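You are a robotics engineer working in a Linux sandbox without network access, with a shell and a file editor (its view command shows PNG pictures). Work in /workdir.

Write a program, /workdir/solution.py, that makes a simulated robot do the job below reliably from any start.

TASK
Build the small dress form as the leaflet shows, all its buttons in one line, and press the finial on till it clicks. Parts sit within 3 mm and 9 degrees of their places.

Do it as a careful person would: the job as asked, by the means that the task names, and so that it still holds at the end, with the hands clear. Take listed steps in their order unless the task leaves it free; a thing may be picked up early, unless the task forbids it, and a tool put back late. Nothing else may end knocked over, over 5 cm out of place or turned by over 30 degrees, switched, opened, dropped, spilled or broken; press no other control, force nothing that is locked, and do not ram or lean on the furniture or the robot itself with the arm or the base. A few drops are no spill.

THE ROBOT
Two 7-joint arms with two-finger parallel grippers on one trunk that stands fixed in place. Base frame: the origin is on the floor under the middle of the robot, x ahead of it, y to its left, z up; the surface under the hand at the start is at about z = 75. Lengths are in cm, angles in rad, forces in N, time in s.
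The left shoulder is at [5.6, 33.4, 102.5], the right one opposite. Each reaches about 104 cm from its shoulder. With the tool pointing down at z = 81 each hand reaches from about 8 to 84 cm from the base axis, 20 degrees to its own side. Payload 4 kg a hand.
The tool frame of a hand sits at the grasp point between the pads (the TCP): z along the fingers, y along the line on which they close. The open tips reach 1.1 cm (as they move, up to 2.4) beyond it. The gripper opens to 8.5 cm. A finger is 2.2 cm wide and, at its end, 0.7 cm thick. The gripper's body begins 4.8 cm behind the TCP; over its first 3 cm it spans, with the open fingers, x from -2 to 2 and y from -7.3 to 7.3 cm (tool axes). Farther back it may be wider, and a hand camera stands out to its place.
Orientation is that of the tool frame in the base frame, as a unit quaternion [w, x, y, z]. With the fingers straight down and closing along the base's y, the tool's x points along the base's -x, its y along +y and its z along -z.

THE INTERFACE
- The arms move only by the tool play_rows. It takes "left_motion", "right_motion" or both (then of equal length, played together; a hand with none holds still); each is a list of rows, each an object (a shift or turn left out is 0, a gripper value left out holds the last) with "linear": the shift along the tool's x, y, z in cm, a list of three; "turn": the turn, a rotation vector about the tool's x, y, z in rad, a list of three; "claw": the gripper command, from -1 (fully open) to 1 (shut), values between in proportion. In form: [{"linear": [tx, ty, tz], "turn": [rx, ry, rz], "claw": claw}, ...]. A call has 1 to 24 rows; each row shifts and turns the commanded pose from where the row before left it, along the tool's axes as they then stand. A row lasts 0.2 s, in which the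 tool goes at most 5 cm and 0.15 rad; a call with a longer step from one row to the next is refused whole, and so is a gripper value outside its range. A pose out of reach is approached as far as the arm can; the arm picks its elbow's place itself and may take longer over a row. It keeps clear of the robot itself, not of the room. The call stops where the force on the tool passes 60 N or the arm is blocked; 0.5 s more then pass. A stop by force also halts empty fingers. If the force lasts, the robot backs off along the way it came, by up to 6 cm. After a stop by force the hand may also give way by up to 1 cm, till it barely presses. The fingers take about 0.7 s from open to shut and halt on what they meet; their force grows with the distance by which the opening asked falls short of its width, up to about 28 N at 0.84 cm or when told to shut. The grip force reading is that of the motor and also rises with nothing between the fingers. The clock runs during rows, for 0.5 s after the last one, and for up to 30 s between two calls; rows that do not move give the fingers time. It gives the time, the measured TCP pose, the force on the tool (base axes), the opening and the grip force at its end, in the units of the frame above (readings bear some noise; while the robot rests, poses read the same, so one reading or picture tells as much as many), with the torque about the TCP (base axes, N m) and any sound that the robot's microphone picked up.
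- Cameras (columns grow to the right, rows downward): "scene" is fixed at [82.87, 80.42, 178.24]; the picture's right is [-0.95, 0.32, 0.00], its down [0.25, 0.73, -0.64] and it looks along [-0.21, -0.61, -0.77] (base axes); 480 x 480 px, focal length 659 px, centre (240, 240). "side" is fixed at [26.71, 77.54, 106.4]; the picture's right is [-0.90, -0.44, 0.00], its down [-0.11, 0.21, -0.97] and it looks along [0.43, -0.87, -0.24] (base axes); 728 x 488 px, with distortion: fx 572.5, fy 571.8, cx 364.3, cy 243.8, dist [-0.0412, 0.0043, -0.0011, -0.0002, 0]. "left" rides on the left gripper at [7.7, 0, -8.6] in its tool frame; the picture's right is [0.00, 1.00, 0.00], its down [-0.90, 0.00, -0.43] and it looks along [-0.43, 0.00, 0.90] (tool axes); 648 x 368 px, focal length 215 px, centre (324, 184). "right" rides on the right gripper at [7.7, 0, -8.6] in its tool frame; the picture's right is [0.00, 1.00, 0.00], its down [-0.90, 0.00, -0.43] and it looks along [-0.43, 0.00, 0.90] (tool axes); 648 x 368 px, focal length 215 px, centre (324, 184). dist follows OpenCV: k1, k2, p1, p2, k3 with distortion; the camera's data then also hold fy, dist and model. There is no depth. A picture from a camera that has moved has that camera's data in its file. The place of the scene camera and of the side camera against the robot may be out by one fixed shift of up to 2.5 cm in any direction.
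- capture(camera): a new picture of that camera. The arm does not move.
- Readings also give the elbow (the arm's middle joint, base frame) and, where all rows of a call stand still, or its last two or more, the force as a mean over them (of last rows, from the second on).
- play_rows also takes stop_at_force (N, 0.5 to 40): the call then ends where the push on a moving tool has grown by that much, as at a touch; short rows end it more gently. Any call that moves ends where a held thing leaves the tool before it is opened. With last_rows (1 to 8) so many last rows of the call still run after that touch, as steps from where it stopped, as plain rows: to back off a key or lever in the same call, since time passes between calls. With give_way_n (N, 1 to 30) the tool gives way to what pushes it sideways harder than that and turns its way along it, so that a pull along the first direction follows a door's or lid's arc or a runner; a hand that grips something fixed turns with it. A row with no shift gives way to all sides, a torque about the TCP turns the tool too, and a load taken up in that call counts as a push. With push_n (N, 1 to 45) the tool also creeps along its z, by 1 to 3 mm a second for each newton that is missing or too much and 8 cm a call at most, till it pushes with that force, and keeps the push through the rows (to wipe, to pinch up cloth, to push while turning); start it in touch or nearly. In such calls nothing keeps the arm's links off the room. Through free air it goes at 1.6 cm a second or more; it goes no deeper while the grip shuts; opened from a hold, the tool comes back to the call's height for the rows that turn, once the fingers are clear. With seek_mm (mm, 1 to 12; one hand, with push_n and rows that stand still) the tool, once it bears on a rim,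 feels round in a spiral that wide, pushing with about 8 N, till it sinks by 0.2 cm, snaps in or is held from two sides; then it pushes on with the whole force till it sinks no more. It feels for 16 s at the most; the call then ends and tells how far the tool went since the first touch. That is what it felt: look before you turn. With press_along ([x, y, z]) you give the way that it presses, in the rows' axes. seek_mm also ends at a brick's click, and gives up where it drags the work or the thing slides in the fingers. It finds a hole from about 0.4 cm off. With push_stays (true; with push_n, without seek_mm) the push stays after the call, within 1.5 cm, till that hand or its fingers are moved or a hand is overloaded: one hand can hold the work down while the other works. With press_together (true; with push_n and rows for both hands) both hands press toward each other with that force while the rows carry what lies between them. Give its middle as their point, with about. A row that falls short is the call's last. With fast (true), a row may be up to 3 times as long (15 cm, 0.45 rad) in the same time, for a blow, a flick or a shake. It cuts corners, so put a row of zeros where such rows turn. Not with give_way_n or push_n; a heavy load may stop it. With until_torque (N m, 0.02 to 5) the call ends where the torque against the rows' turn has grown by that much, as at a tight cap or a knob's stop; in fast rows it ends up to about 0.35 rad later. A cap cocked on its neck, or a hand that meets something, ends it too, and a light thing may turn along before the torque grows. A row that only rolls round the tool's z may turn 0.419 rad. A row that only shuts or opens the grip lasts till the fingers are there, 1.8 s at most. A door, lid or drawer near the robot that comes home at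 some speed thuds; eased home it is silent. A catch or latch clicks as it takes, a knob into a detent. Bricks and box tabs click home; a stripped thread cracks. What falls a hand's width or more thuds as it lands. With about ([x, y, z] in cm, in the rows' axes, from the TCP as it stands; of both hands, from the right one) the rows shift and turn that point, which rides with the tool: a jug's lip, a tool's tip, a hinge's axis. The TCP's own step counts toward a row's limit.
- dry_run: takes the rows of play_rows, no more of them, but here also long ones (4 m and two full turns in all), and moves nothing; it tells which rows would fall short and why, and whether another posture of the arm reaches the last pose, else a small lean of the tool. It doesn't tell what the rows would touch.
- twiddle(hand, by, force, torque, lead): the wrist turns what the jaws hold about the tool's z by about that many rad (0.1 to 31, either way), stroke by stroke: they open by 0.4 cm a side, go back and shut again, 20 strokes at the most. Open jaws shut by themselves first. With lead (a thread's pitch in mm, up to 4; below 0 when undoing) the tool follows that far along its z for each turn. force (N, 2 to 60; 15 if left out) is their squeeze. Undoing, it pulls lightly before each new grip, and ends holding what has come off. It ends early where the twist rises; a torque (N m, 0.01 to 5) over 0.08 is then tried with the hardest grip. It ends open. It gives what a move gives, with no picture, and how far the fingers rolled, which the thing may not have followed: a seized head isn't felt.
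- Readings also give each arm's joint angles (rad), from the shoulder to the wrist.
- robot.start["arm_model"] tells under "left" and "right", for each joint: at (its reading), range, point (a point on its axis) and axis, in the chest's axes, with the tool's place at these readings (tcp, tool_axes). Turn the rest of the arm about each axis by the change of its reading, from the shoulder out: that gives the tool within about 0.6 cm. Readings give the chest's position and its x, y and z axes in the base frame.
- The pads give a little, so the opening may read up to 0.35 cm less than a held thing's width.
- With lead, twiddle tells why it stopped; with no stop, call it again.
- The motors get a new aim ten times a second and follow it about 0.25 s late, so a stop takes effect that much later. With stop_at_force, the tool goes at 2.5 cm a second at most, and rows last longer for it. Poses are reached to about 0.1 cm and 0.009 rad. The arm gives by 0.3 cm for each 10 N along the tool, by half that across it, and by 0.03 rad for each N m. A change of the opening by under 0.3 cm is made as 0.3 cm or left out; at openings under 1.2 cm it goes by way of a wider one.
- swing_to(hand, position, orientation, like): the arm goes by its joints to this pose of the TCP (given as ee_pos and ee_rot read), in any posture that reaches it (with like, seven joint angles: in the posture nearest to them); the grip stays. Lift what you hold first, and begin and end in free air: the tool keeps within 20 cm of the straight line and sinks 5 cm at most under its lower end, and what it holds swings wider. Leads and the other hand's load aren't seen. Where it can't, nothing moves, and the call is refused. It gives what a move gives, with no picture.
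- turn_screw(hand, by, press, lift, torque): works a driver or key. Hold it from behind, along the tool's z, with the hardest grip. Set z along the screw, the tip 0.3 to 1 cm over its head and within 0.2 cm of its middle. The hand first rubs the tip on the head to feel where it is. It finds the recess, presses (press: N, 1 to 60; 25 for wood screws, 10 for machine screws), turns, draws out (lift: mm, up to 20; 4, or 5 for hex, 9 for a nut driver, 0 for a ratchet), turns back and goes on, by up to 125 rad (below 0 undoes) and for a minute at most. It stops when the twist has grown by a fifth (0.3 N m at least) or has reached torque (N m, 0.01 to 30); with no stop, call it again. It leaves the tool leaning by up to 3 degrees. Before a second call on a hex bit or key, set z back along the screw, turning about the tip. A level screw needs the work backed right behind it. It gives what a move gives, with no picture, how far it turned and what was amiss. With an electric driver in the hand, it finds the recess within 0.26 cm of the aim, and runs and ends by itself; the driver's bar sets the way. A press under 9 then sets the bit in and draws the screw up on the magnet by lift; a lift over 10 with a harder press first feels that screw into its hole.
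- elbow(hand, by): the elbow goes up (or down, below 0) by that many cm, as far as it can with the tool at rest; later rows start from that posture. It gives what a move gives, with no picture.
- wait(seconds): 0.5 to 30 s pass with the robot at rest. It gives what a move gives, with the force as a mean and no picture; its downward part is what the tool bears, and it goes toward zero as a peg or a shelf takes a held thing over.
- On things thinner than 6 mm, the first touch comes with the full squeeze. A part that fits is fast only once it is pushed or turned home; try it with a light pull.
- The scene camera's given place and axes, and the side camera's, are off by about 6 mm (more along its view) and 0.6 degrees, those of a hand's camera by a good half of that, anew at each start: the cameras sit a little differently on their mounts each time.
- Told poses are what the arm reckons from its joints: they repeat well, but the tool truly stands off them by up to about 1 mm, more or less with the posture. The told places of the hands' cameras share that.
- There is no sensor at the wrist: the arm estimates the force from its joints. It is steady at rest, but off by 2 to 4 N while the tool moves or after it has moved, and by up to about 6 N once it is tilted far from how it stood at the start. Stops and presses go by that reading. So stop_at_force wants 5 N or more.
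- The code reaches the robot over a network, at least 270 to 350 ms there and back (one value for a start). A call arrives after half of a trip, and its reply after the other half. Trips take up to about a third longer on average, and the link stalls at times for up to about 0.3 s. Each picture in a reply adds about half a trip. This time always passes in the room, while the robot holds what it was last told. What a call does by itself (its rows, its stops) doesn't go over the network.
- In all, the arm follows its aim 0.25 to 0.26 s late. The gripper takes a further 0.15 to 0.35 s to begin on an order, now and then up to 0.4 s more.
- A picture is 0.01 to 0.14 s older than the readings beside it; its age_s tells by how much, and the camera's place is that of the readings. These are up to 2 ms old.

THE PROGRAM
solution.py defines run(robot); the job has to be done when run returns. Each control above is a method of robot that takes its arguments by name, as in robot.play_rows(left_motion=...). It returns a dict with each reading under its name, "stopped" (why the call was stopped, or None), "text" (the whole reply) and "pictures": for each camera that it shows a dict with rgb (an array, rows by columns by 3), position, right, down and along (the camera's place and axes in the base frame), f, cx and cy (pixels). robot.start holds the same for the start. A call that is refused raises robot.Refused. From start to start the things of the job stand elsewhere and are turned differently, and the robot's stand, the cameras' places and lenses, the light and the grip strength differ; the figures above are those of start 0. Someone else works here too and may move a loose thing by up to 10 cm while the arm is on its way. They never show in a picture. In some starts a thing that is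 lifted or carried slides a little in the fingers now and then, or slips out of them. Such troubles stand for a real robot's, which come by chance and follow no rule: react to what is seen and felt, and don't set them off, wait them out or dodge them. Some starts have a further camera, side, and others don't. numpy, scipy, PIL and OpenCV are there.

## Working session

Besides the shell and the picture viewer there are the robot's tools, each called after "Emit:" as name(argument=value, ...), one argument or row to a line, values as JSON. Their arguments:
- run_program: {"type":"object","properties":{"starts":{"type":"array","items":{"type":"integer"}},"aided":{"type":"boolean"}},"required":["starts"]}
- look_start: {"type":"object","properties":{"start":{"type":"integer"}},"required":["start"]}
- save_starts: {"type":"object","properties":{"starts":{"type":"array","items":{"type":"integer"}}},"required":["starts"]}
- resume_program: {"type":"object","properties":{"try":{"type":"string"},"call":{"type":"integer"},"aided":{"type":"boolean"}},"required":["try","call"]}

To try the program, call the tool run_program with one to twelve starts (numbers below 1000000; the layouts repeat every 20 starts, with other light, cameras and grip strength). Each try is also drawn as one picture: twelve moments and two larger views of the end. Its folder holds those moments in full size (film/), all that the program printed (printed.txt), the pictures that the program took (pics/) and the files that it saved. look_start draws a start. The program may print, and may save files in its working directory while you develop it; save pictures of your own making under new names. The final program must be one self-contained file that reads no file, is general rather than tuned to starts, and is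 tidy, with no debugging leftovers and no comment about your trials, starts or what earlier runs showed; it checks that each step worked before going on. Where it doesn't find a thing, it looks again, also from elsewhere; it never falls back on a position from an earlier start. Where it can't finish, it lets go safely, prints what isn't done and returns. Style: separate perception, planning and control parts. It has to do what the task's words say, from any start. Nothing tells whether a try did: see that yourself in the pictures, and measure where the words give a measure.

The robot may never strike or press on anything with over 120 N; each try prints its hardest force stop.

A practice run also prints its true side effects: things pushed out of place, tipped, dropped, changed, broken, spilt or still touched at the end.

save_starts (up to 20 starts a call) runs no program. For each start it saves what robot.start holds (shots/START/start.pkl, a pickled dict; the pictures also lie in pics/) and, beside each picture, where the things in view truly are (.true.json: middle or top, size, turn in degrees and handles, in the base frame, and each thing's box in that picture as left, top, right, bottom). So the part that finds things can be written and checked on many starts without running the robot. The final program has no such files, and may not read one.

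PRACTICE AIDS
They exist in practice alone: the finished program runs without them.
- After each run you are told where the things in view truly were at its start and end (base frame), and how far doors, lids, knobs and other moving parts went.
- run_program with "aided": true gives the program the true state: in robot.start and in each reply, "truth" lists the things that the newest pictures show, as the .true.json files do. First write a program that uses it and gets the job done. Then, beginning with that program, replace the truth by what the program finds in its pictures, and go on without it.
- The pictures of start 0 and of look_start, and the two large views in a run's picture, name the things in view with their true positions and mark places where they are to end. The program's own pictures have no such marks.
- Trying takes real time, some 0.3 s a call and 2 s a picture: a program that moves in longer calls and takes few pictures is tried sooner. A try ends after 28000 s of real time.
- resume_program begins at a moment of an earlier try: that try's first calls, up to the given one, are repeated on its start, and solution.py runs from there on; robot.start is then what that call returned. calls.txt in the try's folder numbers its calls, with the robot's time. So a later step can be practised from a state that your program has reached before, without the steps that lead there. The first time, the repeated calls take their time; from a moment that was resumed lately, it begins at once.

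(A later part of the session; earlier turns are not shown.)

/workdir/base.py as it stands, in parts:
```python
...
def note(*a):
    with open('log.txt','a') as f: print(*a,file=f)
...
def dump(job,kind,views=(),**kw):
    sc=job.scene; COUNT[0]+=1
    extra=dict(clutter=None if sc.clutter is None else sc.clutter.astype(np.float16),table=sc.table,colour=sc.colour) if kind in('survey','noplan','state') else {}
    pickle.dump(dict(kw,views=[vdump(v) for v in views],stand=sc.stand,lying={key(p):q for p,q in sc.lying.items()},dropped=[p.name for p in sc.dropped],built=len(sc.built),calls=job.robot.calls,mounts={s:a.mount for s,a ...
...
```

Emit:
run_program(
  starts=[316,317,318,319,320,321,322,323],
  aided=false,
)

```text
start 316: the program ran to its end; ended at 1527 s after 708 calls; force stops 0; side effects: none; picture: runs/038_start316/film.png
truly, at the start (base frame, cm): dress form foot middle [60.6, 3.8, 87.2], turned -77.0 degrees; turned column middle [45.7, -8.3, 76.6], turned -111.0 degrees; hip disc middle [48.5, -1.7, 75.4], turned -93.0 degrees; blue slice middle [63.4, 29.9, 75.8], turned 131.0 degrees; yellow slice middle [57.1, -44.5, 75.8], turned -160.0 degrees; green slice middle [54.4, -16.9, 75.8], turned -156.0 degrees; pink slice middle [75.6, 33.1, 75.8], turned -60.0 degrees; purple slice middle [74.6, -3.3, 75.8], turned 126.0 degrees; orange slice middle [66.4, 18.0, 75.8], turned -107.0 degrees; teal slice middle [71.6, -35.5, 75.8], turned 47.0 degrees; red slice middle [51.0, 33.3, 75.8], turned -98.0 degrees; cream shoulder slice middle [51.8, 20.5, 76.0], turned -136.0 degrees; neck piece middle [74.8, 20.6, 75.7], turned -161.0 degrees; neck ring middle [62.2, -7.6, 75.4], turned -125.0 degrees; top finial middle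 [54.3, -26.8, 76.3], turned -75.0 degrees; book middle [77.3, -20.7, 78.9], turned -96.0 degrees
truly, at the end (base frame, cm): dress form foot middle [60.6, 3.8, 87.2], turned -76.0 degrees; turned column middle [60.5, 3.7, 78.6], turned -110.0 degrees; hip disc middle [60.6, 3.8, 80.6], turned -92.0 degrees; blue slice middle [60.6, 3.8, 81.9], turned -75.0 degrees; yellow slice middle [60.6, 3.8, 83.5], turned -75.0 degrees; green slice middle [60.6, 3.8, 85.1], turned -75.0 degrees; pink slice middle [60.6, 3.8, 86.7], turned -76.0 degrees; purple slice middle [60.3, 3.8, 88.2], turned -75.0 degrees; orange slice middle [60.0, 3.7, 89.8], turned -74.0 degrees; teal slice middle [60.0, 3.7, 91.4], turned -75.0 degrees; red slice middle [60.4, 3.8, 93.0], turned -76.0 degrees; cream shoulder slice middle [60.6, 3.8, 94.9], turned -76.0 degrees; neck piece middle [60.6, 3.8, 96.6], turned -161.0 degrees; neck ring middle [60.7, 3.8, 97.8], turned -125.0 degrees; top finial middle [60.6, 3.8, 99.8], turned -72.0 degrees
Setback: the left arm fell short: stopped in row 9 (left hand): the held thing left the tool; the commanded pose is now the measured one.
Done: the form is built and the finial has clicked.

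start 317: the program ran to its end; ended at 1840 s after 820 calls; force stops 0; side effects: none; picture: runs/038_start317/film.png
truly, at the start (base frame, cm): dress form foot middle [73.1, 6.9, 87.2], turned -76.0 degrees; turned column middle [47.3, -13.9, 76.6], turned 95.0 degrees; hip disc middle [67.5, 19.9, 75.4], turned 127.0 degrees; blue slice middle [70.3, 42.5, 75.8], turned -120.0 degrees; yellow slice middle [69.0, -25.5, 75.8], turned 5.0 degrees; green slice middle [53.6, 30.8, 75.8], turned -84.0 degrees; pink slice middle [69.5, 31.8, 75.8], turned -140.0 degrees; purple slice middle [43.8, 8.0, 75.8], turned -76.0 degrees; orange slice middle [58.8, 3.4, 75.8], turned 121.0 degrees; teal slice middle [54.9, -23.2, 75.8], turned -39.0 degrees; red slice middle [54.4, 41.4, 75.8], turned 135.0 degrees; cream shoulder slice middle [57.6, 18.1, 76.0], turned -103.0 degrees; neck piece middle [48.0, 23.4, 75.7], turned -92.0 degrees; neck ring middle [59.2, -9.2, 75.4], turned 116.0 degrees; top finial middle [52.3, -7.2, 76.3], turned 67.0 degrees; book middle [77.3, -10.7, 78.9], turned -96.0 degrees
truly, at the end (base frame, cm): dress form foot middle [73.1, 7.0, 87.2], turned -76.0 degrees; turned column middle [73.2, 7.0, 78.6], turned 94.0 degrees; hip disc middle [73.1, 7.0, 80.6], turned 128.0 degrees; blue slice middle [73.1, 7.0, 81.9], turned -76.0 degrees; yellow slice middle [73.1, 7.0, 83.5], turned -75.0 degrees; green slice middle [73.1, 7.0, 85.1], turned -76.0 degrees; pink slice middle [73.1, 7.0, 86.7], turned -75.0 degrees; purple slice middle [72.8, 6.9, 88.2], turned -76.0 degrees; orange slice middle [72.6, 6.8, 89.8], turned -76.0 degrees; teal slice middle [72.6, 6.8, 91.4], turned -75.0 degrees; red slice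 middle [72.9, 7.0, 93.0], turned -76.0 degrees; cream shoulder slice middle [73.1, 6.9, 94.9], turned -76.0 degrees; neck piece middle [73.1, 7.0, 96.6], turned -91.0 degrees; neck ring middle [73.2, 6.9, 97.8], turned 115.0 degrees; top finial middle [73.1, 7.0, 99.8], turned 67.0 degrees
Done: the form is built and the finial has clicked.

start 318: the program ran to its end; ended at 1537 s after 709 calls; force stops 0; side effects: none; picture: runs/038_start318/film.png
truly, at the start (base frame, cm): dress form foot middle [65.3, -0.5, 87.2], turned 72.0 degrees; turned column middle [51.8, 3.7, 76.6], turned -144.0 degrees; hip disc middle [79.3, -10.5, 75.4], turned -50.0 degrees; blue slice middle [61.5, 26.4, 75.8], turned -76.0 degrees; yellow slice middle [53.6, -30.3, 75.8], turned -95.0 degrees; green slice middle [54.8, 14.5, 75.8], turned -53.0 degrees; pink slice middle [75.2, 28.4, 75.8], turned -127.0 degrees; purple slice middle [61.2, -18.0, 75.8], turned -77.0 degrees; orange slice middle [77.3, 17.1, 75.8], turned 88.0 degrees; teal slice middle [63.4, -29.5, 75.8], turned -95.0 degrees; red slice middle [52.8, -7.4, 75.8], turned 82.0 degrees; cream shoulder slice middle [66.7, 13.9, 76.0], turned 178.0 degrees; neck piece middle [68.9, -20.4, 75.7], turned 93.0 degrees; neck ring middle [71.7, -43.8, 75.4], turned 95.0 degrees; top finial middle [57.6, -43.8, 76.3], turned -167.0 degrees
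truly, at the end (base frame, cm): dress form foot middle [65.3, -0.5, 87.2], turned 72.0 degrees; turned column middle [65.4, -0.5, 78.6], turned -144.0 degrees; hip disc middle [65.3, -0.5, 80.6], turned -50.0 degrees; blue slice middle [65.3, -0.4, 81.9], turned 71.0 degrees; yellow slice middle [65.3, -0.4, 83.5], turned 72.0 degrees; green slice middle [65.3, -0.4, 85.1], turned 72.0 degrees; pink slice middle [65.2, -0.4, 86.7], turned 72.0 degrees; purple slice middle [65.6, -0.5, 88.2], turned 71.0 degrees; orange slice middle [65.8, -0.6, 89.8], turned 72.0 degrees; teal slice middle [65.8, -0.6, 91.4], turned 71.0 degrees; red slice middle [65.5, -0.5, 93.0], turned 72.0 degrees; cream shoulder slice middle [65.3, -0.5, 94.9], turned 71.0 degrees; neck piece middle [65.4, -0.5, 96.6], turned 149.0 degrees; neck ring middle [65.3, -0.5, 97.8], turned 96.0 degrees; top finial middle [65.3, -0.5, 99.8], turned -168.0 degrees
Done: the form is built and the finial has clicked.

start 319: the program ran to its end; ended at 1530 s after 649 calls; force stops 0; side effects: none; picture: runs/038_start319/film.png
truly, at the start (base frame, cm): dress form foot middle [64.3, 6.8, 87.2], turned -83.0 degrees; turned column middle [50.5, -15.7, 76.6], turned 119.0 degrees; hip disc middle [61.0, -12.5, 75.4], turned 66.0 degrees; blue slice middle [60.0, 40.0, 75.8], turned -90.0 degrees; yellow slice middle [50.0, 8.2, 75.8], turned -130.0 degrees; green slice middle [52.4, 18.5, 75.8], turned 12.0 degrees; pink slice middle [72.6, 31.7, 75.8], turned 150.0 degrees; purple slice middle [77.1, 6.2, 75.8], turned -93.0 degrees; orange slice middle [76.6, 17.3, 75.8], turned 68.0 degrees; teal slice middle [53.1, -26.7, 75.8], turned 158.0 degrees; red slice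 middle [50.2, 30.4, 75.8], turned -52.0 degrees; cream shoulder slice middle [64.5, 27.5, 76.0], turned 84.0 degrees; neck piece middle [67.6, 44.3, 75.7], turned 80.0 degrees; neck ring middle [59.7, -3.8, 75.4], turned -110.0 degrees; top finial middle [65.9, -26.2, 76.3], turned -156.0 degrees
truly, at the end (base frame, cm): dress form foot middle [64.4, 6.7, 87.2], turned -83.0 degrees; turned column middle [64.4, 6.8, 78.6], turned 119.0 degrees; hip disc middle [64.5, 6.8, 80.6], turned 67.0 degrees; blue slice middle [64.4, 6.7, 81.9], turned -81.0 degrees; yellow slice middle [64.5, 6.8, 83.5], turned -82.0 degrees; green slice middle [64.4, 6.8, 85.1], turned -82.0 degrees; pink slice middle [64.5, 6.7, 86.7], turned -83.0 degrees; purple slice middle [64.2, 6.7, 88.2], turned -82.0 degrees; orange slice middle [63.9, 6.6, 89.8], turned -82.0 degrees; teal slice middle [63.9, 6.6, 91.4], turned -82.0 degrees; red slice middle [64.3, 6.7, 93.0], turned -82.0 degrees; cream shoulder slice middle [64.5, 6.7, 94.9], turned -82.0 degrees; neck piece middle [64.5, 6.8, 96.6], turned 108.0 degrees; neck ring middle [64.4, 6.8, 97.8], turned -109.0 degrees; top finial middle [64.4, 6.7, 99.8], turned -127.0 degrees
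Done: the form is built and the finial has clicked.

start 320: the program ran to its end; ended at 1916 s after 845 calls; force stops 0; side effects: none; picture: runs/038_start320/film.png
truly, at the start (base frame, cm): dress form foot middle [64.3, 3.8, 87.2], turned 87.0 degrees; turned column middle [77.9, -8.5, 76.6], turned -151.0 degrees; hip disc middle [50.9, 3.1, 75.4], turned 46.0 degrees; blue slice middle [67.1, 27.1, 75.8], turned -79.0 degrees; yellow slice middle [46.9, -29.4, 75.8], turned -22.0 degrees; green slice middle [50.0, 17.3, 75.8], turned -63.0 degrees; pink slice middle [76.1, 31.5, 75.8], turned 174.0 degrees; purple slice middle [48.2, -15.7, 75.8], turned 78.0 degrees; orange slice middle [76.5, 8.2, 75.8], turned 116.0 degrees; teal slice middle [57.2, -18.5, 75.8], turned -112.0 degrees; red slice middle [56.8, 33.8, 75.8], turned 21.0 degrees; cream shoulder slice middle [59.2, 23.5, 76.0], turned -93.0 degrees; neck piece middle [60.9, -6.4, 75.7], turned 42.0 degrees; neck ring middle [55.5, -37.6, 75.4], turned -172.0 degrees; top finial middle [69.4, -32.8, 76.3], turned 134.0 degrees; book middle [77.3, -20.7, 78.9], turned -96.0 degrees
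truly, at the end (base frame, cm): dress form foot middle [64.4, 3.8, 87.2], turned 87.0 degrees; turned column middle [64.5, 3.8, 78.6], turned -150.0 degrees; hip disc middle [64.4, 3.8, 80.6], turned 46.0 degrees; blue slice middle [64.4, 3.8, 81.9], turned 88.0 degrees; yellow slice middle [64.3, 3.8, 83.5], turned 87.0 degrees; green slice middle [64.3, 3.7, 85.1], turned 87.0 degrees; pink slice middle [64.3, 3.8, 86.7], turned 87.0 degrees; purple slice middle [64.6, 3.8, 88.2], turned 87.0 degrees; orange slice middle [64.9, 3.8, 89.8], turned 87.0 degrees; teal slice middle [64.9, 3.7, 91.4], turned 87.0 degrees; red slice middle [64.6, 3.8, 93.0], turned 87.0 degrees; cream shoulder slice middle [64.4, 3.8, 94.9], turned 88.0 degrees; neck piece middle [64.4, 3.8, 96.6], turned 42.0 degrees; neck ring middle [64.4, 3.7, 97.8], turned -143.0 degrees; top finial middle [64.4, 3.8, 99.8], turned 134.0 degrees
Setback: the green slice has slipped out.
Done: the form is built and the finial has clicked.

start 321: the program ran to its end; ended at 2184 s after 989 calls; force stops 0; side effects: none; picture: runs/038_start321/film.png
truly, at the start (base frame, cm): dress form foot middle [67.1, 6.2, 87.2], turned 5.0 degrees; turned column middle [56.5, 8.6, 76.6], turned -54.0 degrees; hip disc middle [46.6, 3.7, 75.4], turned -174.0 degrees; blue slice middle [59.8, 34.5, 75.8], turned -44.0 degrees; yellow slice middle [54.0, -14.2, 75.8], turned -69.0 degrees; green slice middle [47.5, 20.4, 75.8], turned 84.0 degrees; pink slice middle [76.3, 31.4, 75.8], turned 22.0 degrees; purple slice middle [54.7, -2.6, 75.8], turned 177.0 degrees; orange slice middle [71.3, 20.6, 75.8], turned -100.0 degrees; teal slice middle [74.5, -31.5, 75.8], turned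 161.0 degrees; red slice middle [48.2, 37.4, 75.8], turned -25.0 degrees; cream shoulder slice middle [61.0, 22.1, 76.0], turned -64.0 degrees; neck piece middle [76.9, 7.6, 75.7], turned -65.0 degrees; neck ring middle [67.9, -5.0, 75.4], turned -131.0 degrees; top finial middle [51.5, -37.3, 76.3], turned -11.0 degrees
truly, at the end (base frame, cm): dress form foot middle [67.2, 6.2, 87.2], turned 6.0 degrees; turned column middle [67.2, 6.2, 78.6], turned -26.0 degrees; hip disc middle [67.2, 6.1, 80.6], turned -173.0 degrees; blue slice middle [67.2, 6.2, 81.9], turned 6.0 degrees; yellow slice middle [67.2, 6.2, 83.5], turned 5.0 degrees; green slice middle [67.2, 6.2, 85.1], turned 5.0 degrees; pink slice middle [67.2, 6.2, 86.7], turned 6.0 degrees; purple slice middle [67.2, 5.9, 88.2], turned 7.0 degrees; orange slice middle [67.3, 5.6, 89.8], turned 6.0 degrees; teal slice middle [67.3, 5.6, 91.4], turned 6.0 degrees; red slice middle [67.2, 6.0, 93.0], turned 6.0 degrees; cream shoulder slice middle [67.2, 6.2, 94.9], turned 6.0 degrees; neck piece middle [67.2, 6.2, 96.6], turned -64.0 degrees; neck ring middle [67.2, 6.3, 97.8], turned -131.0 degrees; top finial middle [67.2, 6.2, 99.8], turned 17.0 degrees
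Setback: the blue slice has shifted in the fingers.
Setback: the neck ring has slipped out.
Done: the form is built and the finial has clicked.

start 322: the program ran to its end; ended at 2072 s after 909 calls; force stops 0; side effects: none; picture: runs/038_start322/film.png
truly, at the start (base frame, cm): dress form foot middle [55.8, 2.0, 87.2], turned -177.0 degrees; turned column middle [62.9, 13.0, 76.6], turned -156.0 degrees; hip disc middle [42.0, 3.3, 75.4], turned -138.0 degrees; blue slice middle [59.6, 38.7, 75.8], turned -106.0 degrees; yellow slice middle [47.3, -17.3, 75.8], turned -149.0 degrees; green slice middle [49.5, 23.5, 75.8], turned 126.0 degrees; pink slice middle [70.6, 34.2, 75.8], turned -53.0 degrees; purple slice middle [42.6, -6.5, 75.8], turned -174.0 degrees; orange slice middle [60.9, 28.2, 75.8], turned -169.0 degrees; teal slice middle [70.7, 7.9, 75.8], turned -109.0 degrees; red slice middle [45.1, 35.9, 75.8], turned -132.0 degrees; cream shoulder slice middle [49.3, 12.6, 76.0], turned -173.0 degrees; neck piece middle [70.8, 25.0, 75.7], turned 47.0 degrees; neck ring middle [58.4, -32.9, 75.4], turned 61.0 degrees; top finial middle [52.9, -9.4, 76.3], turned -45.0 degrees; book middle [72.3, -15.7, 78.9], turned -96.0 degrees
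truly, at the end (base frame, cm): dress form foot middle [55.9, 2.1, 87.2], turned -177.0 degrees; turned column middle [55.9, 2.1, 78.6], turned -124.0 degrees; hip disc middle [55.9, 2.2, 80.6], turned -142.0 degrees; blue slice middle [55.9, 2.1, 81.9], turned 4.0 degrees; yellow slice middle [55.9, 2.1, 83.5], turned 4.0 degrees; green slice middle [55.9, 2.1, 85.1], turned 4.0 degrees; pink slice middle [55.9, 2.1, 86.7], turned 4.0 degrees; purple slice middle [55.9, 1.8, 88.2], turned 5.0 degrees; orange slice middle [56.0, 1.5, 89.8], turned 4.0 degrees; teal slice middle [55.9, 1.5, 91.4], turned 3.0 degrees; red slice middle [55.9, 1.9, 93.0], turned 4.0 degrees; cream shoulder slice middle [55.9, 2.1, 94.9], turned 4.0 degrees; neck piece middle [55.9, 2.1, 96.6], turned 47.0 degrees; neck ring middle [56.0, 2.0, 97.8], turned 58.0 degrees; top finial middle [55.9, 2.1, 99.8], turned -46.0 degrees
Setback: the fingers missed the purple slice.
Setback: the left arm fell short: stopped in row 8 (left hand): the held thing left the tool; the commanded pose is now the measured one.
Done: the form is built and the finial has clicked.

start 323: the program ran to its end; ended at 2020 s after 868 calls; force stops 0; side effects: none; picture: runs/038_start323/film.png
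truly, at the start (base frame, cm): dress form foot middle [63.8, -1.5, 87.2], turned 166.0 degrees; turned column middle [59.9, -14.9, 76.6], turned -93.0 degrees; hip disc middle [46.1, -2.3, 75.4], turned 50.0 degrees; blue slice middle [71.6, 32.0, 75.8], turned 9.0 degrees; yellow slice middle [49.6, -28.7, 75.8], turned -3.0 degrees; green slice middle [49.3, 12.7, 75.8], turned 99.0 degrees; pink slice middle [71.5, 23.9, 75.8], turned 2.0 degrees; purple slice middle [50.6, -19.5, 75.8], turned 86.0 degrees; orange slice middle [67.7, 12.7, 75.8], turned 75.0 degrees; teal slice middle [61.2, -24.6, 75.8], turned -102.0 degrees; red slice middle [59.4, 27.8, 75.8], turned -151.0 degrees; cream shoulder slice middle [58.0, 17.2, 76.0], turned -91.0 degrees; neck piece middle [79.6, -8.3, 75.7], turned -71.0 degrees; neck ring middle [46.7, -45.2, 75.4], turned 9.0 degrees; top finial middle [54.9, -42.3, 76.3], turned -72.0 degrees; book middle [77.3, -20.7, 78.9], turned -96.0 degrees
truly, at the end (base frame, cm): dress form foot middle [63.9, -1.5, 87.2], turned 166.0 degrees; turned column middle [63.9, -1.6, 78.6], turned -92.0 degrees; hip disc middle [63.9, -1.6, 80.6], turned 50.0 degrees; blue slice middle [63.9, -1.5, 81.9], turned -14.0 degrees; yellow slice middle [63.9, -1.6, 83.5], turned -14.0 degrees; green slice middle [63.9, -1.5, 85.1], turned -14.0 degrees; pink slice middle [63.9, -1.5, 86.7], turned -14.0 degrees; purple slice middle [63.8, -1.8, 88.2], turned -13.0 degrees; orange slice middle [63.8, -2.1, 89.8], turned -13.0 degrees; teal slice middle [63.7, -2.1, 91.4], turned -14.0 degrees; red slice middle [63.9, -1.7, 93.0], turned -14.0 degrees; cream shoulder slice middle [63.9, -1.6, 94.9], turned -14.0 degrees; neck piece middle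 [64.0, -1.5, 96.6], turned -70.0 degrees; neck ring middle [63.9, -1.6, 97.8], turned 10.0 degrees; top finial middle [63.9, -1.5, 99.8], turned -72.0 degrees
Done: the form is built and the finial has clicked.
```

```bash
cd /workdir && cmp solution.py final_v2.py && cmp solution.py runs/038_start323/solution.py && echo "solution.py is the file that ran"; grep -c "DBG\|note(\|dump(\|open(\|truth" solution.py; cat runs/03[78]_*/printed.txt | sed 's/the [a-z]* \(slice\|piece\|ring\)/X/; s/the finial has sh/X has sh/; s/row [0-9]*/row N/' | cut -c1-100 | sort | uniq -c
```

```text
solution.py is the file that ran
0
     20 Done: the form is built and the finial has clicked.
      2 Setback: X has shifted in the fingers.
      3 Setback: X has slipped out.
      5 Setback: X is not where it should be.
      1 Setback: the fingers missed X.
      3 Setback: the left arm fell short: stopped in row N (left hand): the held thing left the tool; the co
```

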